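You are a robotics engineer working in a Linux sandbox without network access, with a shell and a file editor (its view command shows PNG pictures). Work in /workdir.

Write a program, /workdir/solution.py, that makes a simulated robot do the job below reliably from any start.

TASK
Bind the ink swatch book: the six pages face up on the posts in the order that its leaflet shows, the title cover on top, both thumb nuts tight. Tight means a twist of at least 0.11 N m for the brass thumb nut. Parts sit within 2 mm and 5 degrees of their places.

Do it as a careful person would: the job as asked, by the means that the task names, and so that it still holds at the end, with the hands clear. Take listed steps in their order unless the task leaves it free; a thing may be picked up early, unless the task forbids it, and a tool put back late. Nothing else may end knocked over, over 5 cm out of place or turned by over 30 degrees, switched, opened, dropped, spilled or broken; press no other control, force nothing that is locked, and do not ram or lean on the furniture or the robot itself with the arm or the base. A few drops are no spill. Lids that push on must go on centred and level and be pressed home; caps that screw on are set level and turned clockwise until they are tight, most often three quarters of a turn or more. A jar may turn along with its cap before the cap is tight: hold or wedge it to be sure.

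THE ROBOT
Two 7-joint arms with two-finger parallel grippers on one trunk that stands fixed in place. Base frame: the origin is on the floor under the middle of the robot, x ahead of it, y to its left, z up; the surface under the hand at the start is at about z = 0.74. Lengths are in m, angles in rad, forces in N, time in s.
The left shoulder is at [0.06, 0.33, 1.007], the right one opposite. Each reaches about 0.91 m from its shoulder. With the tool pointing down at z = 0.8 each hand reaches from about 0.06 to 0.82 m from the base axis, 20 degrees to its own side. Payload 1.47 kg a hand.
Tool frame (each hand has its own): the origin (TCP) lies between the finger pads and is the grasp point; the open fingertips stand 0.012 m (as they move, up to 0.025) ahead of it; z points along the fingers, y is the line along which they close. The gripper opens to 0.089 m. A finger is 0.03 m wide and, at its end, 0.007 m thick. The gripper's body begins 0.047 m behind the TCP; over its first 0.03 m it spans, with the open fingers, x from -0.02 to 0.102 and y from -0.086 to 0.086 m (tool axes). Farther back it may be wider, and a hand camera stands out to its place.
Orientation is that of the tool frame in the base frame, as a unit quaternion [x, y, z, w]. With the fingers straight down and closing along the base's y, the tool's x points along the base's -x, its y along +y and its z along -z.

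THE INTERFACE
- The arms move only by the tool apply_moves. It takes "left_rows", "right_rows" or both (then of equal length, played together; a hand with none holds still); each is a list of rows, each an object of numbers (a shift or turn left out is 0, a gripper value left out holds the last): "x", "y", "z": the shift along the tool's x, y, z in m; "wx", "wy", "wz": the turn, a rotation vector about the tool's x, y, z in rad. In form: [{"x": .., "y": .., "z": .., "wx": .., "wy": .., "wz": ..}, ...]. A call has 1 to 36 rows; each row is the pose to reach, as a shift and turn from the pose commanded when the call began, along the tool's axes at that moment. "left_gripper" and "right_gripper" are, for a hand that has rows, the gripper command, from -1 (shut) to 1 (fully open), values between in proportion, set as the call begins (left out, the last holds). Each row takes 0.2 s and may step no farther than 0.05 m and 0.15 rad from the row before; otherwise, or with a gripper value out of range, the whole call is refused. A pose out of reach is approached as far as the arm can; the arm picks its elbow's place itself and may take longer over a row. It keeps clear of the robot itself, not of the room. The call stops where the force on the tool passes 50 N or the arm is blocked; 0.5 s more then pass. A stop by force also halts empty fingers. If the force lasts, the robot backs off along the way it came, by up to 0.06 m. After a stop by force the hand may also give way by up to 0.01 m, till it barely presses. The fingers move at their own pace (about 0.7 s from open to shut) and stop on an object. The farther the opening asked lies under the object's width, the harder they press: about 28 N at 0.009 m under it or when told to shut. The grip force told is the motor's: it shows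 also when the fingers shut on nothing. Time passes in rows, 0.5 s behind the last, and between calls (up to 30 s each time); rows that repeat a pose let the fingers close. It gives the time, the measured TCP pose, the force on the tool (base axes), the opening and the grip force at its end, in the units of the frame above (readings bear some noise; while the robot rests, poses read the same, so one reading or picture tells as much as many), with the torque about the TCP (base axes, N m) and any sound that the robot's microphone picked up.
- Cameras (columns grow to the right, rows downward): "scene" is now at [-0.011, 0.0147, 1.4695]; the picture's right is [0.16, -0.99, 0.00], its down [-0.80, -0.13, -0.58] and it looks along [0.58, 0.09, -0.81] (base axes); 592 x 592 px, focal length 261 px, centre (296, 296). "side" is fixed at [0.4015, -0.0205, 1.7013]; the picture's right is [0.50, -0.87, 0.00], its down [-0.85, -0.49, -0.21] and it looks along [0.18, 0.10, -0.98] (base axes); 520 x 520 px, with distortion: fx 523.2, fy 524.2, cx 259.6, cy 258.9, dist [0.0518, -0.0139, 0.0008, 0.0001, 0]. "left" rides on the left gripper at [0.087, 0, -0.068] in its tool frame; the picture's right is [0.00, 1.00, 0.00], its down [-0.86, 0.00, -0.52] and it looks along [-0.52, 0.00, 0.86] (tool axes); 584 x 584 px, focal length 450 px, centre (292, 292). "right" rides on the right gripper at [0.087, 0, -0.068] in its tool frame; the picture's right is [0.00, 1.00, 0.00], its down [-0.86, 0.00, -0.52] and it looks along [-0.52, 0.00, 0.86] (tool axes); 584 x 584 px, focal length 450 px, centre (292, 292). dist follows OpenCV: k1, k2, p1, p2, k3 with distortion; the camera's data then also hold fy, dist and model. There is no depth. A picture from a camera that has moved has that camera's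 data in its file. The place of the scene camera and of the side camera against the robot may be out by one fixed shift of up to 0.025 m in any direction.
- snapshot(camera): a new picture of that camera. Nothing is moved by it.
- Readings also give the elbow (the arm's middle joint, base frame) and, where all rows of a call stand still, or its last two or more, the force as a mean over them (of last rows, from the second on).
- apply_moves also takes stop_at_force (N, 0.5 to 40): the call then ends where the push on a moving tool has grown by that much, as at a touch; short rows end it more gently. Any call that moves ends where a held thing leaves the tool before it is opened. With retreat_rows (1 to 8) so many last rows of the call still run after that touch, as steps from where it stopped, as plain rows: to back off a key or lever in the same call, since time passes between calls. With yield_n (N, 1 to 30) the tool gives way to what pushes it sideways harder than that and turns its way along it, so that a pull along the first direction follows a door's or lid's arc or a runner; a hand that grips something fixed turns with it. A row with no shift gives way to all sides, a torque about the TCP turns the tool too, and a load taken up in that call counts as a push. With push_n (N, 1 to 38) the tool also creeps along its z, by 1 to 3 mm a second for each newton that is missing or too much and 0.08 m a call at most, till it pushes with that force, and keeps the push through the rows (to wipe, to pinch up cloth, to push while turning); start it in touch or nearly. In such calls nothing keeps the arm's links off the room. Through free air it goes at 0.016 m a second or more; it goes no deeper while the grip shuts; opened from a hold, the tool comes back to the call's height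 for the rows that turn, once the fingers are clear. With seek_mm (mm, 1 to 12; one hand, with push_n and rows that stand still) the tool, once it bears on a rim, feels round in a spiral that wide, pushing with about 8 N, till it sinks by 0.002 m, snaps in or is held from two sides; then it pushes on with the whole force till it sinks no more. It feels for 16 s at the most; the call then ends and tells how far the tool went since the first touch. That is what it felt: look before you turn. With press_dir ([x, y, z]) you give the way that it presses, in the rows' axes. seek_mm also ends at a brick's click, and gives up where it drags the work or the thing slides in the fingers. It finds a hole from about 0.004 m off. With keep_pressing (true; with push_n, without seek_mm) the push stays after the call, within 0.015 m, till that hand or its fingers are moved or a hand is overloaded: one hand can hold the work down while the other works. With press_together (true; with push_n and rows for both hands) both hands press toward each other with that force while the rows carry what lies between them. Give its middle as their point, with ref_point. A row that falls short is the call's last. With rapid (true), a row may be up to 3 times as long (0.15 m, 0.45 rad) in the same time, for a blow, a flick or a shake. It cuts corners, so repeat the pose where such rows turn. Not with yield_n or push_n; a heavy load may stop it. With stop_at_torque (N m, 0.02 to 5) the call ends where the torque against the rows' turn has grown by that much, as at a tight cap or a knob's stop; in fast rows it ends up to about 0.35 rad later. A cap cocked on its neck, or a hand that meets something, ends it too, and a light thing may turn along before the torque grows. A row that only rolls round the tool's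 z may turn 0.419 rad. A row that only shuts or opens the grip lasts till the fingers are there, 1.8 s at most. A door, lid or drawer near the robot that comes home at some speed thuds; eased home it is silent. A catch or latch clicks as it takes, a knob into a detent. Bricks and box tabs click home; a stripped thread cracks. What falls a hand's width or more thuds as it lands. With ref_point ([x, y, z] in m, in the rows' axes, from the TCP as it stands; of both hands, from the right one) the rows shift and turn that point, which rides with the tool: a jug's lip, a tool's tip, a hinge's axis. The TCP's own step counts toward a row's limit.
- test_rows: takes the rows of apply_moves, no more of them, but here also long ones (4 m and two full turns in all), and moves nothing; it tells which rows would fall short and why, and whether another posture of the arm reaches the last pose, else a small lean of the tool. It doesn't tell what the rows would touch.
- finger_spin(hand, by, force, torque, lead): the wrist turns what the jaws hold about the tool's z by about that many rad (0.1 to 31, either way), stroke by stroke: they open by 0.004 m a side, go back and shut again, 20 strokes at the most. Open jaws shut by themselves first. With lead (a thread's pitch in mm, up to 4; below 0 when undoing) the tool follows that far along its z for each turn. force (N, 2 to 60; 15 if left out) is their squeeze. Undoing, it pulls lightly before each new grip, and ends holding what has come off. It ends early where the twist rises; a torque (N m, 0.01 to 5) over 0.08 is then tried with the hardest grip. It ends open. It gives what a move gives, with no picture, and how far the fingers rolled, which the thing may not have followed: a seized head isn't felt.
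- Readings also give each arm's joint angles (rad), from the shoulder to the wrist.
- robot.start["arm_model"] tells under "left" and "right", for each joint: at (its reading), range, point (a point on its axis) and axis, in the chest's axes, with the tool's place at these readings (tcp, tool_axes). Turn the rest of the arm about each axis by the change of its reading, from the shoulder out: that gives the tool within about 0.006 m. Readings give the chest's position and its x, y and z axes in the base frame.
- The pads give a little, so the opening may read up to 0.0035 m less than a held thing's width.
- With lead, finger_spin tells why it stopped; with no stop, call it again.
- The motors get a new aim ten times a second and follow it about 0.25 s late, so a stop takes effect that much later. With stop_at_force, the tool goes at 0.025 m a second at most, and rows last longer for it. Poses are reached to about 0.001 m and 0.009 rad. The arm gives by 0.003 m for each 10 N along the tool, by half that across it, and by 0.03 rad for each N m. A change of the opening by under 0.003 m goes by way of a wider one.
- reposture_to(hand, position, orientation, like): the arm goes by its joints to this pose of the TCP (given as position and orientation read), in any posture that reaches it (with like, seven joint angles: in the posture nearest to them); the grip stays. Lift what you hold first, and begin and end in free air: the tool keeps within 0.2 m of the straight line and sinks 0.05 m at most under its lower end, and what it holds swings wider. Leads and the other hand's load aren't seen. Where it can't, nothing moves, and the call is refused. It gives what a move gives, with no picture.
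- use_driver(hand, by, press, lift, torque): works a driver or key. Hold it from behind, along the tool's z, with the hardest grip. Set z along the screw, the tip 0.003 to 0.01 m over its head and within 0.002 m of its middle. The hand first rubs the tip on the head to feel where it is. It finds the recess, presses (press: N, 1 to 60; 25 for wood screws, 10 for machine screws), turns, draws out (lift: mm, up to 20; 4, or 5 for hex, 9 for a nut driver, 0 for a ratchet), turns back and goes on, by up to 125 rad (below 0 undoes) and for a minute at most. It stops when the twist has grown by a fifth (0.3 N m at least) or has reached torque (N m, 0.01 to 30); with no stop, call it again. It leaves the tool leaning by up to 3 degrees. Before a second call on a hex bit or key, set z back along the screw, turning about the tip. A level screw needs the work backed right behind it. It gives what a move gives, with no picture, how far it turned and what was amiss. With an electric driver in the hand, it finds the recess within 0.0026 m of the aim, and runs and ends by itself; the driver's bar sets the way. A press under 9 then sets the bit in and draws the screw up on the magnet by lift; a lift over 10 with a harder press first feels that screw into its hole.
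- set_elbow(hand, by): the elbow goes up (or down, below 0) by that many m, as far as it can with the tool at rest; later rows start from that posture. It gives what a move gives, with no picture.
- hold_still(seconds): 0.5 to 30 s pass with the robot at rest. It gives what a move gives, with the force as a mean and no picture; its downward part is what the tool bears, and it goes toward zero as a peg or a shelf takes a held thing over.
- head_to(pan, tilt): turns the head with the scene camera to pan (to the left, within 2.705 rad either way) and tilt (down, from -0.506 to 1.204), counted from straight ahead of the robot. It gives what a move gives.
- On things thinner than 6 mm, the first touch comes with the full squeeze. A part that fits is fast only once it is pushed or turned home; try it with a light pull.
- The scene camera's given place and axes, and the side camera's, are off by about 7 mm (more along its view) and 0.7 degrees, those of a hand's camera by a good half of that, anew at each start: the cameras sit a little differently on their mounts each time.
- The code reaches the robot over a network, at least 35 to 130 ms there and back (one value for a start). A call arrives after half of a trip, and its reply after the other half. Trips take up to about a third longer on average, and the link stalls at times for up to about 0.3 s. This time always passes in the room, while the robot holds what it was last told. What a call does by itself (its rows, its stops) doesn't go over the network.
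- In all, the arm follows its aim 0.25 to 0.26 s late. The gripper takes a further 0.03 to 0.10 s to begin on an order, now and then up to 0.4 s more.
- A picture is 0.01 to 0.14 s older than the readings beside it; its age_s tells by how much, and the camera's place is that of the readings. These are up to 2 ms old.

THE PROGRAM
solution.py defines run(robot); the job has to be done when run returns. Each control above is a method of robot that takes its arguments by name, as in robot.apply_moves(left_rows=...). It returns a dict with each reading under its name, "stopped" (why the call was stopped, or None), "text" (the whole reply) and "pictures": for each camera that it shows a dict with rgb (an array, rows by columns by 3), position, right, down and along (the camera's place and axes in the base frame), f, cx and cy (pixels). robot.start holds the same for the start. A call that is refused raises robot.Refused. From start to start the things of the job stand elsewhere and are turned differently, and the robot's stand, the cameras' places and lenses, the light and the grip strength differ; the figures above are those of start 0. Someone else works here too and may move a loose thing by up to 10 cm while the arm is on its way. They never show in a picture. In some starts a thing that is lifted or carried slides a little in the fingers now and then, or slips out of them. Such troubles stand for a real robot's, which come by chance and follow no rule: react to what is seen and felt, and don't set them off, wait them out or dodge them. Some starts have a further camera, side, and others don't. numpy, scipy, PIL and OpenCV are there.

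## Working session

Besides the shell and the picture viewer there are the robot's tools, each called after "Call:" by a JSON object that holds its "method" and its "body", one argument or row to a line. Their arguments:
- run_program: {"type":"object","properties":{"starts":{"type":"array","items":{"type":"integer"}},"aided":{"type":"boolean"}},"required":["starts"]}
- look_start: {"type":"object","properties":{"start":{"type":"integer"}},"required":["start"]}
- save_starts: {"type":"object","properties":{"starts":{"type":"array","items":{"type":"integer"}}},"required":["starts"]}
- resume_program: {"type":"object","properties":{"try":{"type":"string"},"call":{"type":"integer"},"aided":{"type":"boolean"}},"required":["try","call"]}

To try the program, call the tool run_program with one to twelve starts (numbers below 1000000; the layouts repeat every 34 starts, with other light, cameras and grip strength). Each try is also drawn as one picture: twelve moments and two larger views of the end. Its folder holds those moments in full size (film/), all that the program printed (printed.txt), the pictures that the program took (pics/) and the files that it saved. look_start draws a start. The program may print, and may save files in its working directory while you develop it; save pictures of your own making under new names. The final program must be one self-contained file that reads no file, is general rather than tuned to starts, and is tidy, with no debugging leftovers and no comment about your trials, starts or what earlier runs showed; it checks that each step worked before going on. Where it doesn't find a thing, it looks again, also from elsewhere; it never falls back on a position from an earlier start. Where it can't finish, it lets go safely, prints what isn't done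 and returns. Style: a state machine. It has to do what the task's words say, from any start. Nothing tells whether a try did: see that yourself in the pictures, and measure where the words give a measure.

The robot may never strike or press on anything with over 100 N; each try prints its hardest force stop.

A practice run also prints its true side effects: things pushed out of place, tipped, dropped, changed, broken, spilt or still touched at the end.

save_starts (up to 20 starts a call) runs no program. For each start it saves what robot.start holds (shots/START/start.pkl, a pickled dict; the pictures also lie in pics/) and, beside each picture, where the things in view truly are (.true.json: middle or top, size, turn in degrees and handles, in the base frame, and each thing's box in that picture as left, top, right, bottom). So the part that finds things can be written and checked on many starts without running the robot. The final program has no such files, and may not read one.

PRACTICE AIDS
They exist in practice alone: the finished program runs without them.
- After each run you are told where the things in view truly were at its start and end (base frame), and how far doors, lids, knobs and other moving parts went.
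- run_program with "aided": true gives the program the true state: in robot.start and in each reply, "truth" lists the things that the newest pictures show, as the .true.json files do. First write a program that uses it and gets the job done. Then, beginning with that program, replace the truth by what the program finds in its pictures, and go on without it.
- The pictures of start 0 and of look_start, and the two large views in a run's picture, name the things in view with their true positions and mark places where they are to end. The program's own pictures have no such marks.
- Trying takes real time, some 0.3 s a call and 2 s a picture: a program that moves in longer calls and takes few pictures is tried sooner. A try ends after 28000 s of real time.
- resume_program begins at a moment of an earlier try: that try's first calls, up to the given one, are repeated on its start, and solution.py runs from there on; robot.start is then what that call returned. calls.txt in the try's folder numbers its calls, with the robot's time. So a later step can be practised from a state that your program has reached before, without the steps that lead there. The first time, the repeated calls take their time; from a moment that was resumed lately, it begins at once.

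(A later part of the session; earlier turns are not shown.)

```bash
cd /workdir && cat src/c_view.py src/d_sheet.py
```

```text
# ---------------------------------------------------------------- pictures
def sample(image, pixels):
    """Bilinear values of an image at pixel positions of any shape (..., 2)."""
    flat = np.asarray(pixels, np.float32).reshape(-1, 2)
    count = len(flat)
    flat = np.vstack([flat, np.zeros((1024 - count % 1024, 2), np.float32)]).reshape(-1, 1024, 2)
    values = cv2.remap(image, flat, None, cv2.INTER_LINEAR, borderMode=cv2.BORDER_REPLICATE)
    return values.reshape(-1, *image.shape[2:])[:count].reshape(np.shape(pixels)[:-1] + image.shape[2:])


def blur(image, sigma):
    return cv2.GaussianBlur(image, (0, 0), sigma)


class View:
    """One picture of a hand camera, with the means to go between pixels and places."""

    def __init__(self, picture, hand):
        self.hand = hand
        self.opening = hand.opening
        self.rgb = blur(np.asarray(picture["rgb"], np.float32)[..., :3], 0.6)
        red, green, blue = np.moveaxis(np.log(self.rgb + 8), 2, 0)
        glare = np.clip((self.rgb[..., 0] - 240) / 12, 0, 1) * np.clip((green - blue) / 0.12, 0, 1)
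        self.brass = np.maximum(1.6 * green - 0.6 * red - blue, np.where(glare > 0, 0.6 * glare, -1)).astype(np.float32)
        self.warmth = blur(red - blue, 1.0)
        u, _, vt = np.linalg.svd(np.column_stack([picture["right"], picture["down"], picture["along"]]))
        self.reported = Pose(picture["position"], u @ vt)
        self.focal = np.array([picture["f"], picture.get("fy", picture["f"])], float)
        self.centre = np.array([picture["cx"], picture["cy"]], float) - 0.5
        self.clear = self.mask_fingers()

    @property
    def tool(self):
        return self.reported.shifted(self.hand.frame_error) @ MOUNT.inverse()

    @property
    def camera(self):
        return self.reported.shifted(self.hand.frame_error) @ self.hand.mount_error

    def mask_fingers(self):
        clear = np.zeros(self.rgb.shape[:2], np.uint8)
        clear[4:-4, 4:-4] = 1
        tip, inner = tip_reach(self.opening), self.opening / 2
        for side in (-1, 1):
            hull = np.vstack([grid([-0.016, 0.016], [inner - 0.001, inner + 0.008], [tip + 0.001, tip - 0.03]),
                              grid([-0.018, 0.018], [inner - 0.001, inner + 0.03], [tip - 0.04, -0.06])])
            pixels = self.pixels(self.tool.place(hull * [1, side, 1]))
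            cv2.fillConvexPoly(clear, cv2.convexHull(pixels.round().astype(np.int32)), 0)
        return clear

    def pixels(self, points):
        local = self.camera.local(points)
        return local[..., :2] / np.maximum(local[..., 2:], 0.01) * self.focal + self.centre

    def rays(self, pixels):
        flat = (np.asarray(pixels) - self.centre) / self.focal
        return unit(np.concatenate([flat, np.ones_like(flat[..., :1])], axis=-1) @ self.camera.R.T)

    def on_level(self, pixels, z):
        rays, origin = self.rays(pixels), self.camera.p
        return origin + rays * (z - origin[2]) / np.minimum(rays[..., 2:], -1e-3)

    def shows(self, points):
        return sample(self.clear, self.pixels(points)) > 0

    def flatten(self, image, plane, size, step):
        """The image as it lies on a plane: columns along the plane's x, rows along its y, centred on its origin."""
        camera = self.camera
        corner = plane.place([-(size[0] - 1) * step / 2, -(size[1] - 1) * step / 2, 0])
        lens = np.array([[self.focal[0], 0, self.centre[0]], [0, self.focal[1], self.centre[1]], [0, 0, 1]])
        warp = lens @ camera.R.T @ np.column_stack([plane.R[:, 0] * step, plane.R[:, 1] * step, corner - camera.p])
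        return cv2.warpPerspective(image, warp, size, flags=cv2.INTER_LINEAR | cv2.WARP_INVERSE_MAP)


# ---------------------------------------------------------------- fitting shapes to pictures
BRIGHTER, DARKER, BRASS, DIFFERENT = range(4)
PRINT, HOLE, OUTLINE, METAL = range(4)
FIT_TOLERANCE = np.array([1.0, 1.0, 1.0, 1.3])      # pixels, for each kind of edge


class Edges:
    """Points on a part's edges, each with the directions along the edge and across it from inside to outside.

    inside tells how the inside looks against the outside. Edges of one kind share an offset in the fit,
    which takes up the effect of blur and shading.
    """

    def __init__(self, points, along, across, inside, kind):
        self.points = np.asarray(points, float).reshape(-1, 3)
        self.along, self.across = (np.broadcast_to(v, self.points.shape) for v in (along, across))
        self.inside, self.kind = (np.broadcast_to(v, len(self.points)) for v in (inside, kind))

    def fields(self):
        return self.points, self.along, self.across, self.inside, self.kind

    def __add__(self, other):
        return Edges(*(np.concatenate(pair) for pair in zip(self.fields(), other.fields())))

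    def __getitem__(self, keep):
        return Edges(*(field[keep] for field in self.fields()))

    def facing(self, eye):
        return np.sum(self.across * (eye - self.points), axis=1) > 0

    def silhouette(self, eye, thickness):
        """For the top outline of a slab: on the sides that face the eye, the lower edge instead."""
        return Edges(self.points - np.outer(self.facing(eye), UP * thickness), *self.fields()[1:])


def line_edges(a, b, across, inside, kind, spacing=0.002):
    run = np.subtract(b, a)
    return Edges(np.linspace(a, b, max(2, round(np.linalg.norm(run) / spacing))), unit(run), across, inside, kind)


def box_edges(x0, y0, x1, y1, inside, kind, corner=0.0015):
    return (line_edges([x0 + corner, y0, 0], [x1 - corner, y0, 0], [0, -1, 0], inside, kind)
            + line_edges([x0 + corner, y1, 0], [x1 - corner, y1, 0], [0, 1, 0], inside, kind)
            + line_edges([x0, y0 + corner, 0], [x0, y1 - corner, 0], [-1, 0, 0], inside, kind)
            + line_edges([x1, y0 + corner, 0], [x1, y1 - corner, 0], [1, 0, 0], inside, kind))


def ring(count):
    angles = np.arange(count) * 2 * math.pi / count
    return np.column_stack([np.cos(angles), np.sin(angles), np.zeros(count)])


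def ring_edges(centre, radius, count, inside, kind):
    return Edges(np.add(centre, radius * ring(count)), np.cross(UP, ring(count)), ring(count), inside, kind)


def wall_edges(foot, height, radius, eye, inside, kind, spacing=0.0012):
    """The two sides of an upright cylinder as they are seen from the eye."""
    side = unit(np.cross(UP, eye - foot))
    one, other = (line_edges(foot + s * radius, foot + s * radius + UP * height, s, inside, kind, spacing) for s in (side, -side))
    return one + other


class Part:
    """A thing with a known shape. slack says how far a fit may take it from its anchor (shifts, then turns)."""

    def __init__(self, pose, slack):
        self.pose, self.anchor, self.slack = pose, pose, np.array(slack, float)
        self.support = 0.0                 # the share of its edges in view that the last fit found
        self.seen = 0.0                    # the share of its edges that was in view

    def edges(self, eye):
        """The edges that show from this point; both in the part's own frame."""
        raise NotImplementedError


class Match:
    """The edges of one part as found in one picture, within reach (pixels) of where they are expected."""

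    def __init__(self, part, view, reach):
        self.part, self.view = part, view
        edges = part.edges(part.pose.local(view.camera.p))
        self.total = len(edges.points)
        edges = edges[view.shows(part.pose.place(edges.points))]
        self.points, self.kind = edges.points, edges.kind
        pixels, along, across = (view.pixels(part.pose.place(edges.points + 1e-4 * way)) for way in (0, edges.along, edges.across))
        along = unit(along - pixels)
        self.normal = along[:, ::-1] * [1, -1]
        self.normal *= np.sign(np.sum(self.normal * (across - pixels), axis=1))[:, None]
        steps = np.arange(-reach - 1.5, reach + 1.51, 0.5)
        lines = pixels[:, None] + steps[:, None] * self.normal[:, None]
        colour, brass = (sum(sample(image, lines + k * along[:, None]) for k in (-1, 0, 1)) / 3 for image in (view.rgb, view.brass))
        fall = (colour[:, :-4] - colour[:, 4:]) / (colour.mean(axis=(1, 2))[:, None, None] + 15)
        brass_fall = 0.6 * (brass[:, :-4] - brass[:, 4:])
        inside = edges.inside[:, None]
        response = np.select([inside == BRIGHTER, inside == DARKER, inside == BRASS], [fall.mean(axis=2), -fall.mean(axis=2), brass_fall],
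                             np.sqrt((fall ** 2).mean(axis=2) + 0.3 * brass_fall ** 2))
        steps = steps[2:-2]
        peaks = (response[:, 1:-1] >= response[:, :-2]) & (response[:, 1:-1] >= response[:, 2:])
        merit = peaks * np.clip(response[:, 1:-1], 0, None) ** 0.5 * np.exp(-(steps[1:-1] / reach) ** 2)
        best, rows = merit.argmax(axis=1) + 1, np.arange(len(pixels))
        before, top, after = (response[rows, best + k] for k in (-1, 0, 1))
        shift = steps[best] + np.clip(0.25 * (before - after) / np.minimum(before - 2 * top + after, -1e-6), -0.5, 0.5)
        self.found = pixels + shift[:, None] * self.normal
        self.weight = np.clip((top - 0.02) / 0.06, 0, 1) * (merit[rows, best - 1] > 0)

    def linearise(self):
        """Residuals in pixels, and how they change as the part and as the camera's mount is moved."""
        camera, points = self.view.camera, self.part.pose.place(self.points)
        seen = camera.local(points)
        normal = self.normal * self.view.focal / seen[:, 2:]
        gradient = np.column_stack([normal, -np.sum(normal * seen[:, :2], axis=1) / seen[:, 2]])
        by_mount = -np.column_stack([gradient, np.cross(seen, gradient)])
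        gradient = gradient @ camera.R.T
        by_part = np.column_stack([gradient, np.cross(points - self.part.pose.p, gradient)])
        return np.sum(self.normal * (self.view.pixels(points) - self.found), axis=1), by_part, by_mount


def adjust(parts, matches, widths, calibrate=None):
    """Robust least squares on matched edges: moves the parts, and the camera mount of the hand to calibrate."""
    count = 6 * len(parts)
    growth = np.zeros(4)
    stiffness = np.r_[np.concatenate([part.slack for part in parts]), [0.02 if calibrate else 1e-8] * 6, [0.1] * 4] ** -2.0
    for width in widths:
        strayed = [np.r_[part.pose.p - part.anchor.p, turn_vector(part.pose.R @ part.anchor.R.T)] for part in parts]
        H, g = np.diag(stiffness), stiffness * np.r_[np.concatenate(strayed), np.zeros(6), growth]
        for match in matches:
            residual, by_part, by_mount = match.linearise()
            residual = residual + growth[match.kind]
            weight = match.weight / (1 + (residual / width) ** 2) ** 2
            J = np.column_stack([by_part, by_mount, np.eye(4)[match.kind]])
            index = np.r_[6 * parts.index(match.part) + np.arange(6), count + np.arange(10)]
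            H[np.ix_(index, index)] += J.T @ (J * weight[:, None])
            g[index] += J.T @ (weight * residual)
        scale = np.diag(H) ** -0.5
        step = -scale * np.linalg.solve(H * scale * scale[:, None], g * scale)
        for part, own in zip(parts, step[:count].reshape(-1, 6)):
            part.pose = part.pose.nudged(own)
        if calibrate:
            calibrate.mount_error = calibrate.mount_error @ Pose(step[count:count + 3], turn(step[count + 3:count + 6]))
        growth += step[-4:]
    for part in parts:
        own = [match for match in matches if match.part is part]
        hits = sum(np.sum((np.abs(match.linearise()[0] + growth[match.kind]) < FIT_TOLERANCE[match.kind]) & (match.weight > 0.3)) for match in own)
        part.support = hits / max(sum(len(match.points) for match in own), 20)
        part.seen = max((len(match.points) / match.total for match in own), default=0.0)


def fit(parts, views, reaches=(8, 5, 3, 2), calibrate=None):
    """Move the parts till their edges lie on those in the pictures."""
    for reach in reaches:
        matches = [Match(part, view, reach) for part in parts for view in views]
        adjust(parts, matches, (reach, 0.5 * reach, 0.3 * reach), calibrate)


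def match_pattern(view, image, plane, extent, pattern, step, least, most, turns=range(0, 360, 10)):
    """Places on a plane where the image resembles a pattern of that pixel size: poses of its middle, best first."""
    size, found = (round(extent / step),) * 2, []
    for angle in turns:
        turned = plane @ level([0, 0, 0], angle * DEG)
        flat = view.flatten(image, turned, size, step)
        score = cv2.matchTemplate(flat, pattern, cv2.TM_CCOEFF_NORMED)
        for row, column in np.argwhere((score > least) & (score >= cv2.dilate(score, np.ones((9, 9), np.uint8)))):
            middle = (np.array([column, row]) + (np.array(pattern.shape[::-1]) - size[0]) / 2) * step
            pose = Pose(turned.place([*middle, 0]), turned.R)
            if flat[row:row + pattern.shape[0], column:column + pattern.shape[1]].std() > 0.04 and view.shows(pose.p):
                found.append((score[row, column], pose))
    best = []
    for _, pose in sorted(found, key=lambda item: -item[0]):
        if all(np.linalg.norm(pose.p - other.p) > 0.015 or pose.R[:, 0] @ other.R[:, 0] < 0.5 for other in best):
            best.append(pose)
    return best[:most]


def paint(bounds, step, boxes):
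    """A pattern over bounds (x0, y0, x1, y1) from boxes (x0, y0, x1, y1, value), and the place of its middle."""
    x, y = np.meshgrid(np.arange(bounds[0], bounds[2], step), np.arange(bounds[1], bounds[3], step))
    pattern = np.zeros(x.shape, np.float32)
    for x0, y0, x1, y1, value in boxes:
        cover = np.clip(np.minimum(x - x0, x1 - x) / step + 0.5, 0, 1) * np.clip(np.minimum(y - y0, y1 - y) / step + 0.5, 0, 1)
        pattern += cover * (value - pattern)
    return blur(pattern, 0.7), np.array([x.mean(), y.mean(), 0.0])


# ---------------------------------------------------------------- the sheets, the posts and the leaflet
ON_A_LEVEL = (0.02, 0.02, 0.02, 0.0005, 0.0005, 0.3)
ANYHOW = (0.02, 0.02, 0.02, 0.2, 0.2, 0.3)
PATTERN_STEP = 0.0015


def hue_and_saturation(rgb):
    hsv = cv2.cvtColor(np.asarray(rgb, np.float32).reshape(-1, 1, 3), cv2.COLOR_RGB2HSV).reshape(np.shape(rgb))
    return hsv[..., 0], hsv[..., 1]


def nearest_ink(rgb):
    """For colours under white light: indexes into INKS, and whether a colour is near enough to its ink."""
    hue, saturation = hue_and_saturation(rgb)
    off = np.abs((hue[..., None] - np.array(INK_HUES) + 180) % 360 - 180)
    grey = saturation < 0.33
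    return np.where(grey, len(INK_HUES), off.argmin(axis=-1)), grey | (off.min(axis=-1) < 24)


class Sheet(Part):
    """A page or the title cover. Its origin is the middle of its printed face, its holes lie toward +y."""

    def __init__(self, name, pose, slack=ANYHOW):
        super().__init__(pose, slack)
        self.name = name
        self.size = sheet_size(name)
        self.face = ring_edges(HOLES[0], HOLE_RADIUS, 14, DARKER, HOLE) + ring_edges(HOLES[1], HOLE_RADIUS, 14, DARKER, HOLE)
        for box in [LABEL] if name == TITLE else SWATCHES:
            self.face += box_edges(*box[:4], BRIGHTER, PRINT)
        x, y = self.size[0] / 2, self.size[1] / 2
        self.outline = box_edges(-x, -y, x, y, DIFFERENT, OUTLINE, corner=0.005)

    def edges(self, eye):
        return self.face + self.outline.silhouette(eye, self.size[2])

    def colour(self, view, x0, y0, x1, y1):
        points = self.pose.place(grid(np.linspace(x0, x1, 9)[2:-2], np.linspace(y0, y1, 9)[2:-2], [0]))
        points = points[view.shows(points)]
        return np.median(sample(view.rgb, view.pixels(points)), axis=0) if len(points) else None

    def read_name(self, view):
        """What this sheet is by its colour, with the palest swatch as the measure of white; None if that is unclear."""
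        if self.name == TITLE:
            return TITLE
        ground, pale = self.colour(view, -0.04, 0.002, 0.04, 0.026), self.colour(view, *SWATCHES[-1][:4])
        if ground is None or pale is None:
            return None
        tint = SWATCHES[-1][4]
        index, near = nearest_ink(ground / np.maximum((pale - (1 - tint) * ground) / tint, 1))
        return INKS[index] if near else None


def refit_sheet(name, guess, views, slack=ANYHOW):
    """The sheet as the pictures show it near a guessed pose, or None."""
    best = None
    starts = [np.zeros(6)] + [sign * step for step in np.diag([0.005, 0.005, 0.005, 0.25, 0.2, 0.1]) for sign in (1, -1)]
    for tried, start in enumerate(starts):
        sheet = Sheet(name, guess, slack)
        sheet.pose = guess @ Pose(start[:3], turn(start[3:]))
        span = 0.004 * views[0].focal[0] / np.linalg.norm(guess.p - views[0].camera.p)
        fit([sheet], views, (max(span, 4), max(0.6 * span, 3), max(0.35 * span, 2), 2, 2))
        if best is None or sheet.support > best.support:
            best = sheet
        if best.support > 0.8 or (best.support < 0.25 and tried == 2):
            break
    return best if best.support > 0.6 and best.seen > 0.55 else None


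def find_sheets(view, plane, extent, title=True, pages=True):
    """The sheets that a picture shows on or near a level plane, by name."""
    image = blur(np.log(view.rgb.min(axis=2) + 20), 0.0006 * view.focal[0] / np.linalg.norm(plane.p - view.camera.p))
    kinds = [(INKS[0], 8, paint((0.0, -0.024, 0.047, 0.011), PATTERN_STEP, SWATCHES))] * pages
    kinds += [(TITLE, 4, paint((-0.046, -0.026, 0.046, 0.012), PATTERN_STEP, [(*LABEL, 1.0)]))] * title
    sheets = {}
    for kind, most, (pattern, middle) in kinds:
        for pose in match_pattern(view, image, plane, extent, pattern, PATTERN_STEP, 0.6, most):
            sheet = refit_sheet(kind, pose @ Pose(-middle), [view])
            name = sheet and sheet.read_name(view)
            if name and (name not in sheets or sheet.support > sheets[name].support):
                sheet.name, sheets[name] = name, sheet
    return sheets


class PostCover(Part):
    """The back cover in its nest, with a stack of some height on it. Its frame is like a sheet's."""

    def __init__(self, pose, slack, stack=0.0, bare=(True, True)):
        super().__init__(pose, slack)
        self.stack, self.holes = stack, HOLES[list(bare)]
        x, y = COVER_SIZE[0] / 2, COVER_SIZE[1] / 2
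        self.outline = box_edges(-x, -y, x, y, DIFFERENT, OUTLINE, corner=NEST_ARM - NEST_WALL + 0.002)

    def edges(self, eye):
        edges = self.outline.silhouette(eye, COVER_SIZE[2])
        if self.stack:
            edges = edges[edges.facing(eye)]
        for hole in self.holes:
            foot = hole + UP * self.stack
            tip = ring_edges(hole + UP * POST_HEIGHT, POST_TIP_RADIUS, 12, DIFFERENT, METAL)
            edges += wall_edges(foot + UP * 0.001, POST_HEIGHT - self.stack - 0.003, POST_RADIUS, eye, DIFFERENT, METAL)
            edges += tip[~tip.facing(eye)]
            if not self.stack:
                base = ring_edges(foot, POST_RADIUS, 12, DARKER, METAL)
                edges += base[base.facing(eye)]
        return edges


def cover_level(sheets):
    """How high the back cover's face is, judged by sheets of which most lie on risers."""
    return np.median([sheet.pose.p[2] - sheet.size[2] for sheet in sheets.values()]) - RISER_SIZE[2] + COVER_SIZE[2]


def find_cover(view, plane, extent):
    """The back cover with its posts as a picture shows it, or None."""
    x, y = COVER_SIZE[0] / 2, COVER_SIZE[1] / 2
    boxes = [(-x, -y, x, y, 1.0)]
    for sx, sy in itertools.product((-1, 1), repeat=2):
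        xs, ys = (sorted(s * (v + NEST_WALL - np.array([0, NEST_ARM]))) for s, v in ((sx, x), (sy, y)))
        boxes.append((xs[0], ys[0], xs[1], ys[1], 1.0))
    pattern, middle = paint((-0.068, -0.05, 0.068, 0.05), 0.002, boxes)
    covers = [PostCover(pose @ Pose(-middle), (0.02, 0.02, 0.001, 0.001, 0.001, 0.3))
              for pose in match_pattern(view, view.warmth, plane, extent, pattern, 0.002, 0.7, 4)]
    for cover in covers:
        fit([cover], [view], (5, 3, 2, 2))
    return max((cover for cover in covers if cover.support > 0.78 and cover.seen > 0.9), key=lambda c: c.support, default=None)


def read_leaflet(view, plane):
    """The inks in the order of the leaflet's steps, or None. Each step shows its new page as a patch of full colour."""
    size, step = (760, 280), 0.001
    flat, clear = view.flatten(view.rgb, plane, size, step), view.flatten(view.clear, plane, size, step) > 0
    brightness = flat.min(axis=2)
    if clear.mean() < 0.3:
        return None
    flat /= np.median(flat[clear & (brightness > np.percentile(brightness[clear], 85))], axis=0)
    index, near = nearest_ink(flat)
    full = clear & near & np.where(index == len(INK_HUES), flat.max(axis=2) < 0.42, flat.min(axis=2) < 0.42)
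    patches = []
    for k in range(len(INKS)):
        mask = cv2.morphologyEx((full & (index == k)).astype(np.uint8), cv2.MORPH_CLOSE, np.ones((3, 3), np.uint8))
        share = blur(cv2.erode(mask, np.ones((7, 7), np.uint8)).astype(np.float32), 9)
        patches.append((share.max(), *np.unravel_index(share.argmax(), share.shape)))
    strength, up, right = np.array(patches).T
    if strength.min() < max(0.2, 0.55 * np.median(strength)):
        return None
    downward_order = np.argsort(-up)
    row = np.empty(len(INKS))
    row[downward_order] = np.r_[0, np.cumsum(-np.diff(up[downward_order]) * step > 0.035)]
    return [INKS[k] for k in np.lexsort((right, row))]


def leaflet_foot(views, board):
    """How far from the board's middle, toward its far side, the leaflet's paper first shows on the table."""
    near, step, size = BOARD_SIZE[1] / 2 + 0.008, 0.002, (330, 100)
    strip = board @ Pose([0, near + size[1] * step / 2, -BOARD_SIZE[2]])
    firsts = []
    for view in views:
        clear, warmth = view.flatten(view.clear, strip, size, step) > 0, view.flatten(view.warmth, strip, size, step)
        if clear[:3].sum() > 150:
            paper = (clear & (warmth < np.median(warmth[:3][clear[:3]]) - 0.2)).astype(np.uint8)
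            ends = cv2.erode(paper, np.ones((3, 15), np.uint8)).any(axis=1) | ~clear.any(axis=1)
            firsts.append(np.argmax(np.r_[ends, True]))
    return near + (min(firsts, default=6) - 2) * step
```

```bash
cd /workdir && cat src/e_nut.py dev/z_dev.py dev/sum.py
```

```text
# ---------------------------------------------------------------- the nuts
LOOSE_NUT = (0.01, 0.01, 0.01, 0.5, 0.5, 0.5)


def sight_passes(eye, points, solid):
    """For lines of sight through points: whether each meets an upright cylinder, and whether before its point."""
    radius, low, high = solid
    run = points - eye
    rise = np.where(np.abs(run[:, 2]) < 1e-9, 1e-9, run[:, 2])
    enters, leaves = np.sort([(low - eye[2]) / rise, (high - eye[2]) / rise], axis=0)
    nearest = np.clip(-(run[:, :2] @ eye[:2]) / np.maximum(np.sum(run[:, :2] ** 2, axis=1), 1e-12), enters, leaves)
    return np.linalg.norm(eye[:2] + nearest[:, None] * run[:, :2], axis=1) < radius, nearest < 1


class Nut(Part):
    """A thumb nut. Its origin is the middle of the knurled disc, and z points away from the collar."""

    def __init__(self, pose, slack=LOOSE_NUT):
        super().__init__(pose, slack)

    @property
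    def axis(self):
        return self.pose.R[:, 2]

    def edges(self, eye):
        end = NUT_DISC / 2 if eye[2] > 0 else -NUT_FOOT
        edges = ring_edges(UP * end, BORE_RADIUS, 24, DARKER, HOLE)
        if abs(eye[2]) < 0.25 * np.linalg.norm(eye):
            edges = edges[:0]
        for solid, other in (NUT_SOLIDS, NUT_SOLIDS[::-1]):
            radius, low, high = solid
            own = wall_edges(UP * (low + 0.0007), high - low - 0.0014, radius, eye, BRASS, METAL)
            for z, face_shows in ((low, eye[2] < low), (high, eye[2] > high)):
                rim = ring_edges(UP * z, radius, round(4000 * radius), BRASS, METAL)
                wall_shows = rim.facing(eye)
                rim.inside = np.where(wall_shows & face_shows, DIFFERENT, BRASS)
                own += rim[wall_shows | face_shows]
            meets, before = sight_passes(eye, own.points, other)
            own.inside = np.where(meets, DIFFERENT, own.inside)
            if solid is NUT_SOLIDS[1]:
                before = np.full(len(meets), eye[2] > high)
            edges += own[~(meets & before)]
        return edges


def brass_spots(view, z):
    """Places at about the height z where a picture shows a brass thing of a nut's size, most likely first."""
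    step, size = 0.001, (720, 720)
    plane = level(view.on_level(view.centre, z))
    brass, clear = view.flatten(view.brass, plane, size, step), view.flatten(view.clear, plane, size, step)
    core = cv2.erode(cv2.medianBlur(brass, 5), np.ones((3, 3), np.uint8))
    spots = []
    smooth = blur(core, 3.5)
    for row, column in np.argwhere((smooth >= cv2.dilate(smooth, np.ones((21, 21), np.uint8))) & (smooth > 0.25) & (clear > 0)):
        around = sample(brass, np.array([column, row]) + 16 * ring(24)[:, :2])
        contrast = smooth[row, column] - np.percentile(around, 85)
        if contrast > 0.14:
            spots.append((contrast, plane.place([(column - 359.5) * step, (row - 359.5) * step, 0])))
    return [place for _, place in sorted(spots, key=lambda spot: -spot[0])]


def meeting_point(views, places):
    """The point nearest to each view's line of sight through its own place."""
    across = [np.eye(3) - np.outer(ray, ray) for ray in (unit(place - view.camera.p) for view, place in zip(views, places))]
    return np.linalg.solve(sum(across) + 0.01 * np.eye(3), sum(A @ place for A, place in zip(across, places)) + 0.01 * np.mean(places, axis=0))


def best_nut(poses, views, slack, anchor=None):
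    """The best fit of a nut from several first guesses."""
    nuts = [Nut(anchor or pose, slack) for pose in poses]
    span = 0.003 * views[0].focal[0] / np.linalg.norm(poses[0].p - views[0].camera.p)
    for nut, pose in zip(nuts, poses):
        nut.pose = pose
        fit([nut], views, (span, 0.6 * span, max(0.4 * span, 2)))
    nuts = sorted(nuts, key=lambda nut: -nut.support)[:5]
    for nut in nuts:
        fit([nut], views, (3, 2, 2))
    return max(nuts, key=lambda nut: nut.support)


def measure_nut(views, near):
    """The nut that several pictures show near a place, lying in any way, or None."""
    sightings = []
    for view in views:
        spots = [spot for spot in brass_spots(view, near[2]) if np.linalg.norm(spot - near) < 0.025]
        if spots:
            sightings.append((view, spots[0]))
    if len(sightings) < 2:
        return None
    views, places = zip(*sightings)
    middle = meeting_point(views, places)
    first = best_nut([Pose(middle, turn(UP * around * DEG) @ turn([0, tilt * DEG, 0]))
                      for tilt, count in ((0, 1), (35, 8), (80, 12), (130, 6), (180, 1))
                      for around in np.arange(count) * 360 / count], views, LOOSE_NUT)
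    second = best_nut([first.pose @ Pose(UP * shift, turn([flip, 0, 0]) @ turn(lean))
                       for flip in (0, math.pi) for shift in (-0.002, 0, 0.002) for lean in [np.zeros(3), *0.2 * ring(4)]],
                      views, LOOSE_NUT)
    nut = max(first, second, key=lambda nut: nut.support)
    return nut if nut.support > 0.55 else None


# ================= development logging (not part of the final program)
import time as _time, traceback as _tb, json as _json, pickle as _pickle
_LOG = open("log.txt", "a", buffering=1)
_S = dict(n=0, truth=[], b=None, t0=_time.time())
np.set_printoptions(precision=1, suppress=True, linewidth=200)
def _log(*a): print(*a, file=_LOG)
def _d(P):
    if P is None: return 'None'
    y = math.atan2(-P.R[0, 1], P.R[1, 1])
    return f"{P.p*1e3} y{y/DEG:.0f} p{-math.asin(np.clip(P.R[2,0],-1,1))/DEG:.0f} r{math.asin(np.clip(P.R[2,1],-1,1))/DEG:.0f}"
def _t(P): return f"{P.p*1e3} yaw{P.yaw/DEG:.1f} tilt{P.tilt/DEG:.1f}"
def _truth(key):
    return ' '.join(f"T{np.array(t['centre'])*1e3} yaw{t.get('yaw')} tilt{t.get('tilt')}" for t in _S['truth'] if key in t['name'])
_act = Rig.act
def _act2(self, control, **k):
    r = _act(self, control, **k); _S['n'] += 1
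    h = k.get('hand') or ('left' if 'left_rows' in k else 'right' if 'right_rows' in k else _S.get('h', 'left')); _S['h'] = h
    H = self.hands[HANDS.index(h)]
    extra = {a: b for a, b in k.items() if not a.endswith('rows') and a not in ('hand', 'position', 'orientation', 'like')}
    _log(f"    c{_S['n']} t{r['time']:.0f} {control[:6]} {h[0]} n{len(k.get(h+'_rows',[]))} {_d(H.pose)} o{H.opening*1e3:.1f} g{H.read('grip_force'):.0f} F{np.array(H.read('ft_force'))} el{np.array(H.read('elbow'))*100} q{np.array(H.read('joint angles'))[[0,1,2,6]]}",
         ' '.join(f"{a[-7:]}={np.round(b,2)}" for a, b in extra.items()), 'STOP ' + r['stopped'][:150] if r['stopped'] else '')
    if control in ('finger_spin', 'hold_still') or 'seek_mm' in k or 'stop_at_torque' in k:
        _log('      >>', ' | '.join(l for l in r['text'].split('\n') if not l.startswith(('left_', 'right_', 'time', 'chest', 'head'))), H.read('wrist_torque'))
    for l in r['text'].split('\n'):
        if 'leant' in l or ('hardest press' in l and l != _S.get('press')):
            _log('      LEAN', l); _S['press'] = l if 'hardest' in l else _S.get('press')
        if 'sound' in l or 'heard' in l: _log('      SOUND', l)
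    return r
Rig.act = _act2
_vi = View.__init__
def _vi2(self, picture, hand):
    _vi(self, picture, hand); _S['pic'] = _S.get('pic', 0) + 1; self.k = _S['pic']
    cv2.imwrite(f"v{self.k:03d}.png", np.asarray(picture['rgb'])[..., ::-1])
    meta = {a: b for a, b in picture.items() if a != 'rgb'}
    _pickle.dump(dict(meta=meta, hand=hand.name, opening=hand.opening, mp=hand.mount_error.p, mR=hand.mount_error.R, fe=hand.frame_error, truth=_S['truth']), open(f"v{self.k:03d}.pkl", 'wb'))
View.__init__ = _vi2
_look = Hand.look
def _look2(self):
    v = _look(self); _S['n'] += 1
    _log(f"    c{_S['n']} LOOK v{v.k} {self.name[0]} {_d(v.tool)}")
    return v
Hand.look = _look2
def _wrap(name, show):
    f = globals()[name]
    def g(*a, **k):
        t = _time.time(); r = f(*a, **k)
        if _S.get('depth', 0) == 0 or name not in ('refit_sheet', 'best_nut'): _log(f"      {name} {_time.time()-t:.1f}s:", show(r, *a) if r is not None else None)
        return r
    globals()[name] = g
def _deep(name):
    f = globals()[name]
    def g(*a, **k):
        _S['depth'] = 1
        try: return f(*a, **k)
        finally: _S['depth'] = 0
    globals()[name] = g
_deep('find_sheets'); _deep('measure_nut')
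_wrap('refit_sheet', lambda r, *a: f"{r.name} {_t(r.pose)} s{r.support:.2f}/{r.seen:.2f} {_truth(r.name)}")
_wrap('find_sheets', lambda r, *a: '; '.join(f"{n} {_t(s.pose)} s{s.support:.2f}" for n, s in r.items()))
_wrap('find_cover', lambda r, *a: f"{_t(r.pose)} s{r.support:.2f}")
_wrap('read_leaflet', lambda r, *a: r)
_wrap('leaflet_foot', lambda r, *a: r)
_wrap('brass_spots', lambda r, *a: [p[:2] * 1e3 for p in r[:6]])
for _n in ('best_nut', 'measure_nut'): _wrap(_n, lambda r, *a: f"{r.pose.p*1e3} tilt{r.pose.tilt/DEG:.1f} az{math.atan2(r.axis[1],r.axis[0])/DEG:.0f} s{r.support:.2f}/{r.seen:.2f} {_truth('nut')}")
for _n in ('plan_sheet_grasp', 'plan_nut_grasp'): _wrap(_n, lambda r, *a: f"{r.hand.name} {_d(r.pose)} open{r.opening*1e3:.0f} touch{r.touch} then {_d(r.then) if isinstance(r.then,Pose) else r.then and round(r.then/DEG)}")
def _method(name, show):
    f = getattr(Binder, name)
    def g(self, *a, **k):
        r = f(self, *a, **k); _log(f"      {name}:", show(self, r) if r is not None else None); return r
    setattr(Binder, name, g)
_method('calibrate', lambda b, r: f"mount {b.hand.mount_error.p*1e3} {turn_vector(b.hand.mount_error.R)/DEG} " + '; '.join(f"{n} {_t(s.pose)} s{s.support:.2f}" for n, s in r.items()))
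_method('measure_cover', lambda b, r: f"{_t(r.pose)} s{r.support:.2f} {_truth('post')}")
_method('see_held_sheet', lambda b, r: f"grip {b.grip.p*1e3}")
_method('see_held_nut', lambda b, r: f"grip {b.grip.p*1e3} axis {b.grip.R[:,2]*100}")
_step = Binder.step
def _step2(self, state):
    _log(f"{state.name} {self.job} t{self.rig.reading['time']:.0f} c{_S['n']} real{_time.time()-_S['t0']:.0f}" + (f" !! {self.trouble}" if state.name in ('RECOVER', 'GIVE_UP') else ''))
    sc = self.scene
    _pickle.dump(dict(cover=sc.cover and (sc.cover.pose.p, sc.cover.pose.R), foot=sc.leaflet_foot, risers=[(r.p, r.R) for r in sc.risers], sheets={n: (s.pose.p, s.pose.R) for n, s in sc.sheets.items()},
                      bound=sc.bound, nuts=[(n.pose.p, n.pose.R) for n in sc.nuts], on_post=[n and (n.pose.p, n.pose.R) for n in sc.on_post], job=self.job, state=state.name,
                      hands={h.name: (h.mount_error.p, h.mount_error.R, h.frame_error, h.offset) for h in self.rig.hands}, hand=self.hand.name, order=self.order, tight=self.tight,
                      grip=self.grip and (self.grip.p, self.grip.R), width=self.width), open(f"s{_S['n']:03d}.pkl", 'wb'))
    return _step(self, state)
Binder.step = _step2
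class _Robot:
    def __init__(s, r): s._r = r
    def __getattr__(s, n):
        f = getattr(s._r, n)
        if n != 'snapshot': return f
        def g(**k):
            r = f(**k); _S['truth'] = r.get('truth') or []; return r
        return g
def run(robot):
    b = Binder(_Robot(robot))
    try: b.run()
    except Exception: _log(_tb.format_exc()); print('CRASH', _tb.format_exc()[-300:])
    _log(f"END t{b.rig.reading['time']:.0f} real{_time.time()-_S['t0']:.0f}")
import sys,glob,re
# one line per run: states with counts, troubles
for d in sorted(glob.glob(f'/workdir/runs/{sys.argv[1]}*'),key=lambda d:int(d.split('start')[1])):
    L=open(d+'/log.txt').read().split('\n'); n=int(d.split('start')[1])
    st=[l.split() for l in L if re.match('[A-Z]',l)]
    short=dict(PICK_SHEET='P',THREAD_SHEET='T',CHECK_SHEET='c',FIND_SHEET='F',RECOVER='!',PRESS_SHEET='press',LAY_SHEET_DOWN='lay',FIND_NUT='N',PICK_NUT='p',SET_NUT='s',LAY_NUT_DOWN='l',TIGHTEN='t',SPIN_NUT='o',CHOOSE=' ',CALIBRATE_HAND='C',READ_LEAFLET='R',SURVEY='S',STAND_BY='',INSPECT='I',CLEAR='.')
    print(n,f'L{n%34}',''.join(short.get(s[0],' '+' '.join(s[:3])) for s in st))
    if len(sys.argv)>2:
      for i,l in enumerate(L):
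        if '!!' in l or 'LEAN' in l or 'SOUND' in l or 'Error' in l or 'seek' in l: print('     ',i+1,l.strip()[:170])
```

```bash
cd /workdir && ls runs | tail -30 | tr '\n' ' '; echo; python3 dev/sum.py 015; grep -n "plan_nut_grasp" -A22 runs/015_start37/log.txt | tail -40 | cut -c1-220
```

```text
010_start64 010_start65 011_start0 011_start1 012_start0 013_start1 013_start12 013_start14 013_start17 013_start18 013_start21 013_start26 013_start29 013_start3 013_start30 013_start5 013_start7 014_start7 015_start35 015_start37 015_start39 015_start41 015_start48 015_start51 015_start57 015_start60 015_start63 015_start64 015_start7 015_start75 
7 L7 S R C! C! PTc PTc PTc PTc PTTc PTc PTc Npsooottttttttttttttt END t711 real1065
35 L1 S R C C PTc PTc PTc PTc PTc PTTc PTc Npsooottttttttttttttt END t685 real1017
37 L3 S R C C PTc PTc PTTc PTTc PTc PTc PTTTc Npsl Traceback (most recent TypeError: bad operand END t293 real392
39 L5 S R C! C PTc PTTc PTc PTc PT!FPT!FPF!F!Fc PTTT!Fc PTTc Npsooottttttttttttttt END t944 real1251
41 L7 S R C! C! PTc PTc PTc PTc PTc PTc PTc Npsooottttttttttttttt END t688 real1046
48 L14 S R C C PTc PTc PTc PTc PTc PTc PTTTTTc NpNplNpsooottttttttttttttt END t772 real1115
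51 L17 S R C C PTTc PTTTc PTc PTTTc PTc PTc PTc Npsoottttttttttttttt END t710 real1052
57 L23 S R C C! PTc PTc PTc PTTc PTc PTc PFPTc Npsooottttttttttttttt END t695 real997
60 L26 S R C C PTc PTTc PTc PTc PTc PTc PTc Npsooottttttttttttttt END t708 real1004
63 L29 S R C C! PTc PTc PTc PTc PTc PTc PFPTTc Npsooottttttttttttttt END t744 real1114
64 L30 S R C C PTc PTc PTTTc PT!FPTc PTc PTc PTc Npsooottttttttttttttt END t714 real1199
75 L7 S R C C! PTc PTc PTcpressc PTc PTc PTc PTc Npsooottttttttttttttt END t726 real1044
385:      plan_nut_grasp 2.3s: left [493.5  10.  769.4] y-0 p-0 r0 open30 touchFalse then None
386-    c203 t276 apply_ l n5 [600.9 -19.2 868.3] y-90 p-0 r-0 o88.9 g0 F[ 1.4 -0.1 -0.5] el[ 23.9  18.8 119.7] q[ 0.7  0.7 -0.2  2.1] gripper=1.0 
387-    c204 LOOK v76 l [600.7 -19.8 868.2] y-90 p-0 r-0
388-    c205 t280 apply_ l n13 [602.1 -26.9 868.3] y180 p-5 r0 o88.9 g0 F[-0.5  0.6 -0.1] el[ 24.5  21.4 120.8] q[0.6 0.6 0.1 0.7] gripper=1.0 
389-    c206 LOOK v77 l [601.4 -26.6 868.3] y180 p-5 r0
390-      measure_cover: [599.9 -29.8 755.8] yaw-89.8 tilt0.0 s0.92 T[600. -30. 767.] yaw-90.0 tilt0
391-    c207 t285 apply_ l n21 [506.6   5.3 826.4] y22 p1 r-0 o29.9 g0 F[-0.5  0.9 -0.1] el[ 23.6  28.  124. ] q[ 0.1  0.5  0.6 -1.9] gripper=-0.33 
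392-    c208 t286 apply_ l n5 [494.    8.7 805.2] y0 p-0 r-0 o29.9 g0 F[-0.6 -0.3  0.1] el[ 24.4  28.8 123.6] q[ 0.1  0.5  0.6 -2.2]  
393-    c209 LOOK v78 l [494.5   8.9 805.3] y-0 p-0 r-0
394-      best_nut 0.0s: [500.5  10.  750.1] tilt37.2 az180 s0.60/1.00 T[501.   9. 748.] yaw-66.0 tilt39 T[ 692. -265.  757.] yaw79.0 tilt0
395-    c210 t287 apply_ l n2 [493.1  10.2 788.4] y-1 p-0 r-0 o29.9 g0 F[ 0.1  1.  -0.5] el[ 24.9  28.8 123.2] q[ 0.1  0.6  0.6 -2.2]  
396-    c211 t290 apply_ l n11 [493.9  10.3 767. ] y0 p-0 r-0 o29.9 g0 F[-0.4  1.4 -0.1] el[ 26.1  28.2 121.8] q[ 0.1  0.6  0.6 -2.2] t_force=4 
397-    c212 t291 apply_ l n1 [493.8  10.4 766.8] y0 p-0 r-0 o19.6 g28 F[0.4 0.7 0. ] el[ 26.1  28.2 121.8] q[ 0.1  0.6  0.6 -2.2] gripper=-0.82 
398-    c213 LOOK v79 l [494.2  10.3 767.2] y-0 p-0 r-0
399-      best_nut 0.0s: [500.7  10.3 750.1] tilt37.2 az180 s0.72/0.71 T[501.  10. 749.] yaw-64.0 tilt39 T[ 692. -265.  757.] yaw79.0 tilt0
400-    c214 t292 apply_ l n2 [493.4  10.8 798.1] y0 p-0 r-0 o19.6 g27 F[ 0.7 -0.1 -0.1] el[ 24.8  29.  123.1] q[ 0.1  0.6  0.6 -2.2]  
401-    c215 t293 set_el l n0 [493.6  10.8 797.8] y0 p-0 r-0 o19.6 g28 F[-1.  -0.2  0. ] el[ 21.8  25.1 124.3] q[ 0.4  0.5  0.3 -2.4] by=0.02 
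402-SET_NUT 0 t293 c215 real392
403-LAY_NUT_DOWN 0 t293 c215 real392
404-Traceback (most recent call last):
405-  File "solution.py", line 1991, in run
406-    try: b.run()
407-         ~~~~~^^
```

```bash
cd /workdir && sed -n 372,385p runs/015_start37/log.txt | cut -c1-220; grep -h "best_nut" runs/015_start{35,48,57,60}/log.txt | head -20 | cut -c1-200; sed -n '/^TIGHTEN/,$p' runs/015_start35/log.txt | head -30 | cut -c1-330
```

```text
    c198 LOOK v73 l [502.7  18.9 833.3] y60 p0 r-0
      brass_spots 0.0s: [array([498.1,   7.7])]
    c199 t267 apply_ l n17 [504.5  18.7 835.9] y-180 p0 r0 o88.9 g0 F[ 0.3  0.1 -0.1] el[ 19.5  23.9 125.5] q[0.6 0.4 0.  0.6] gripper=1.0 
    c200 LOOK v74 l [504.2  18.4 835.7] y-180 p0 r0
      brass_spots 0.0s: [array([505.1,  10.4])]
    c201 t271 apply_ l n17 [503.5  20.8 834.2] y-60 p-0 r-0 o88.9 g0 F[ 0.2  0.  -0.1] el[ 17.6  21.3 125.7] q[ 0.9  0.4 -0.3  2.6] gripper=1.0 
    c202 LOOK v75 l [503.7  20.2 834.2] y-60 p0 r-0
      brass_spots 0.0s: [array([498.5,  13.7])]
      brass_spots 0.0s: [array([498.1,   7.7])]
      brass_spots 0.0s: [array([505.1,  10.4])]
      brass_spots 0.0s: [array([498.5,  13.7])]
      measure_nut 2.3s: [500.5  10.  750.1] tilt37.2 az180 s0.83/1.00 T[501.   9. 748.] yaw-66.0 tilt39 T[ 692. -265.  757.] yaw79.0 tilt0
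PICK_NUT 0 t271 c202 real371
      plan_nut_grasp 2.3s: left [493.5  10.  769.4] y-0 p-0 r0 open30 touchFalse then None
      best_nut 0.0s: [729.7 254.  760.2] tilt0.0 az130 s0.81/1.00 T[729. 254. 757.] yaw-156.0 tilt0 T[ 668. -267.  757.] yaw31.0 tilt0
      best_nut 0.0s: [730.7 253.7 760.2] tilt0.0 az-2 s0.82/0.69 T[730. 254. 758.] yaw-157.0 tilt0 T[ 668. -267.  757.] yaw31.0 tilt0
      best_nut 0.1s: [616.4  50.4 802.4] tilt0.2 az67 s0.90/0.69 T[615.  51. 800.] yaw-172.0 tilt0 T[ 668. -267.  757.] yaw31.0 tilt0
      best_nut 0.0s: [617.7  52.5 792.1] tilt0.2 az58 s0.85/0.69 T[617.  53. 790.] yaw-172.0 tilt0 T[ 668. -267.  757.] yaw31.0 tilt0
      best_nut 0.0s: [617.6  52.1 793.5] tilt0.3 az-80 s0.85/0.69 T[617.  53. 791.] yaw-171.0 tilt1 T[ 668. -267.  757.] yaw31.0 tilt0
      best_nut 0.0s: [618.4  51.6 785.1] tilt0.3 az47 s0.79/0.69 T[618.  52. 783.] yaw-171.0 tilt0 T[ 668. -267.  757.] yaw31.0 tilt0
      best_nut 0.1s: [618.2  51.7 785.6] tilt0.1 az-72 s0.91/1.00 T[618.  52. 783.] yaw-171.0 tilt0 T[ 668. -267.  757.] yaw31.0 tilt0
      best_nut 0.1s: [618.   51.7 783.9] tilt0.2 az-8 s0.96/1.00 T[617.  53. 781.] yaw-172.0 tilt0 T[ 668. -267.  757.] yaw31.0 tilt0
      best_nut 0.1s: [618.4  52.  781.1] tilt0.2 az-19 s0.90/1.00 T[618.  53. 778.] yaw-171.0 tilt0 T[ 668. -267.  757.] yaw31.0 tilt0
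      best_nut 0.1s: [618.3  51.8 781.6] tilt0.2 az-14 s0.97/1.00 T[617.  53. 778.] yaw162.0 tilt0 T[ 668. -267.  757.] yaw31.0 tilt0
      best_nut 0.1s: [618.   51.2 780.7] tilt0.2 az-62 s0.92/1.00 T[617.  52. 778.] yaw157.0 tilt0 T[ 668. -267.  757.] yaw31.0 tilt0
      best_nut 0.1s: [618.2  51.2 780.9] tilt0.2 az-51 s0.90/1.00 T[617.  52. 778.] yaw156.0 tilt0 T[ 668. -267.  757.] yaw31.0 tilt0
      best_nut 0.1s: [618.   51.3 780.6] tilt0.1 az-42 s0.90/1.00 T[617.  52. 778.] yaw156.0 tilt0 T[ 668. -267.  757.] yaw31.0 tilt0
      best_nut 0.1s: [617.9  51.1 781.1] tilt0.2 az-53 s0.89/1.00 T[617.  52. 778.] yaw155.0 tilt0 T[ 668. -267.  757.] yaw31.0 tilt0
      best_nut 0.1s: [617.8  51.  781.2] tilt0.2 az-36 s0.92/1.00 T[617.  52. 778.] yaw155.0 tilt0 T[ 668. -267.  757.] yaw31.0 tilt0
      best_nut 0.1s: [617.9  51.6 780.4] tilt0.1 az-77 s0.84/1.00 T[618.  52. 778.] yaw155.0 tilt0 T[ 668. -267.  757.] yaw31.0 tilt0
      best_nut 0.1s: [618.   51.5 781.9] tilt0.2 az-37 s0.91/1.00 T[617.  53. 778.] yaw155.0 tilt0 T[ 668. -267.  757.] yaw31.0 tilt0
      best_nut 0.1s: [617.7  51.3 780.2] tilt0.1 az-97 s0.81/1.00 T[617.  52. 778.] yaw154.0 tilt0 T[ 668. -267.  757.] yaw31.0 tilt0
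      best_nut 0.1s: [617.8  51.1 780. ] tilt0.1 az-64 s0.84/1.00 T[617.  52. 778.] yaw155.0 tilt0 T[ 668. -267.  757.] yaw31.0 tilt0
      best_nut 0.1s: [618.   51.5 780.2] tilt0.2 az-61 s0.87/1.00 T[618.  52. 778.] yaw154.0 tilt0 T[ 668. -267.  757.] yaw31.0 tilt0
TIGHTEN 0 t447 c225 real640
    c226 t449 apply_ l n7 [617.3  51.5 821.4] y154 p0 r0 o30.7 g0 F[ 0.5  0.  -0.8] el[ 26.8  24.6 120.6] q[0.4 0.7 0.1 0.1] gripper=-0.33 
    c227 LOOK v80 l [617.6  51.6 821.6] y153 p0 r0
      best_nut 0.1s: [618.3  51.8 781.6] tilt0.2 az-14 s0.97/1.00 T[617.  53. 778.] yaw162.0 tilt0 T[ 668. -267.  757.] yaw31.0 tilt0
    c228 t452 apply_ l n10 [618.6  51.3 801.7] y153 p-0 r-0 o30.7 g0 F[ 0.7 -0.7 -0.2] el[ 27.1  24.5 119.7] q[0.4 0.7 0.1 0.1] t_force=4 
    c229 t454 apply_ l n9 [618.8  52.2 802.1] y-146 p0 r-0 o30.7 g0 F[ 0.   0.  -0.1] el[ 26.4  22.  119.5] q[ 0.5  0.7 -0.1  1. ]  
    c230 t455 apply_ l n1 [618.9  52.7 802.1] y-146 p0 r-0 o19.5 g28 F[-0.2  1.3  0.4] el[ 26.4  22.  119.5] q[ 0.5  0.7 -0.1  1. ] gripper=-0.82 
    c231 t456 apply_ l n17 [618.4  52.3 801.8] y-149 p-0 r0 o19.5 g28 F[-1.2  0.6  0.4] el[ 26.3  21.8 119.6] q[ 0.5  0.7 -0.1  1. ] _torque=0.16 push_n=3 ess_dir=[0. 0. 1.] STOP stopped in row 2 (left hand): the torque grew by the amount asked; the commanded pose is now the measured one
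      >> left joints allow a turn about the tool's z of: [4.538, -2.443] | stopped in row 2 (left hand): the torque grew by the amount asked; the commanded pose is now the measured one [0.06, 0.0, -0.11]
    c232 t457 hold_s l n0 [618.5  52.3 801.8] y-149 p-0 r0 o19.5 g28 F[-1.   0.8  0.2] el[ 26.3  21.8 119.6] q[ 0.5  0.7 -0.1  1. ] seconds=0.5 
      >>  [0.04, 0.03, -0.07]
    c233 t458 hold_s l n0 [618.6  52.3 801.8] y-149 p-0 r0 o19.5 g28 F[-1.2  0.  -1.1] el[ 26.3  21.8 119.6] q[ 0.5  0.7 -0.1  1. ] seconds=0.5 
      >>  [-0.02, 0.01, -0.04]
    c234 t459 hold_s l n0 [618.6  52.3 801.8] y-149 p-0 r0 o19.5 g28 F[-0.7  0.4  1.6] el[ 26.3  21.8 119.6] q[ 0.5  0.7 -0.1  1. ] seconds=0.5 
      >>  [0.0, 0.0, 0.0]
    c235 t460 hold_s l n0 [618.6  52.3 801.8] y-149 p-0 r0 o19.5 g27 F[ 0.2 -0.7  0.5] el[ 26.3  21.8 119.6] q[ 0.5  0.7 -0.1  1. ] seconds=0.5 
      >>  [0.03, 0.01, -0.05]
    c236 t461 hold_s l n0 [618.6  52.3 801.8] y-149 p-0 r0 o19.5 g28 F[-0.9  0.5  0. ] el[ 26.3  21.8 119.6] q[ 0.5  0.7 -0.1  1. ] seconds=0.5 
      >>  [-0.05, -0.01, -0.04]
    c237 t462 apply_ l n1 [618.7  52.3 801.9] y-149 p-0 r0 o30.1 g0 F[0.5 0.1 0.6] el[ 26.3  21.8 119.6] q[ 0.5  0.7 -0.1  1. ] gripper=-0.33 
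    c238 t463 apply_ l n2 [619.6  51.5 822.3] y-149 p-0 r0 o30.1 g0 F[-0.3  0.1 -0.1] el[ 25.4  22.4 120.1] q[ 0.5  0.7 -0.1  1. ]  
TIGHTEN 0 t463 c238 real666
    c239 t466 apply_ l n11 [616.6  52.7 822.3] y154 p0 r0 o30.1 g0 F[-1.  -0.1  0.3] el[ 26.5  24.2 120.5] q[0.4 0.7 0.1 0.1] gripper=-0.33 
    c240 LOOK v81 l [616.6  52.5 822.1] y154 p0 r0
      best_nut 0.1s: [618.   51.2 780.7] tilt0.2 az-62 s0.92/1.00 T[617.  52. 778.] yaw157.0 tilt0 T[ 668. -267.  757.] yaw31.0 tilt0
    c241 t469 apply_ l n10 [618.8  51.4 800.4] y153 p0 r0 o30.1 g0 F[-0.2  0.  -0.5] el[ 27.2  24.4 119.3] q[0.4 0.7 0.1 0.1] t_force=4 
    c242 t471 apply_ l n9 [618.1  51.  801.8] y-146 p-0 r-0 o30.1 g0 F[-0.7  0.7 -0.3] el[ 26.   21.8 119.6] q[ 0.5  0.7 -0.1  1. ]  
    c243 t472 apply_ l n1 [618.3  51.7 801.6] y-146 p-0 r-0 o19.8 g28 F[-0.8  1.6 -0.1] el[ 26.   21.8 119.6] q[ 0.5  0.7 -0.1  1. ] gripper=-0.82 
    c244 t473 apply_ l n17 [617.9  51.8 801.4] y-148 p-0 r0 o19.8 g28 F[-1.4  0.8  0.1] el[ 26.2  21.7 119.7] q[ 0.5  0.7 -0.1  1. ] _torque=0.16 push_n=3 ess_dir=[-0.  0.  1.] STOP stopped in row 2 (left hand): the torque grew by the amount asked; the commanded pose is now the measured one
      >> left joints allow a turn about the tool's z of: [4.538, -2.443] | stopped in row 2 (left hand): the torque grew by the amount asked; the commanded pose is now the measured one [-0.03, 0.02, -0.07]
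```

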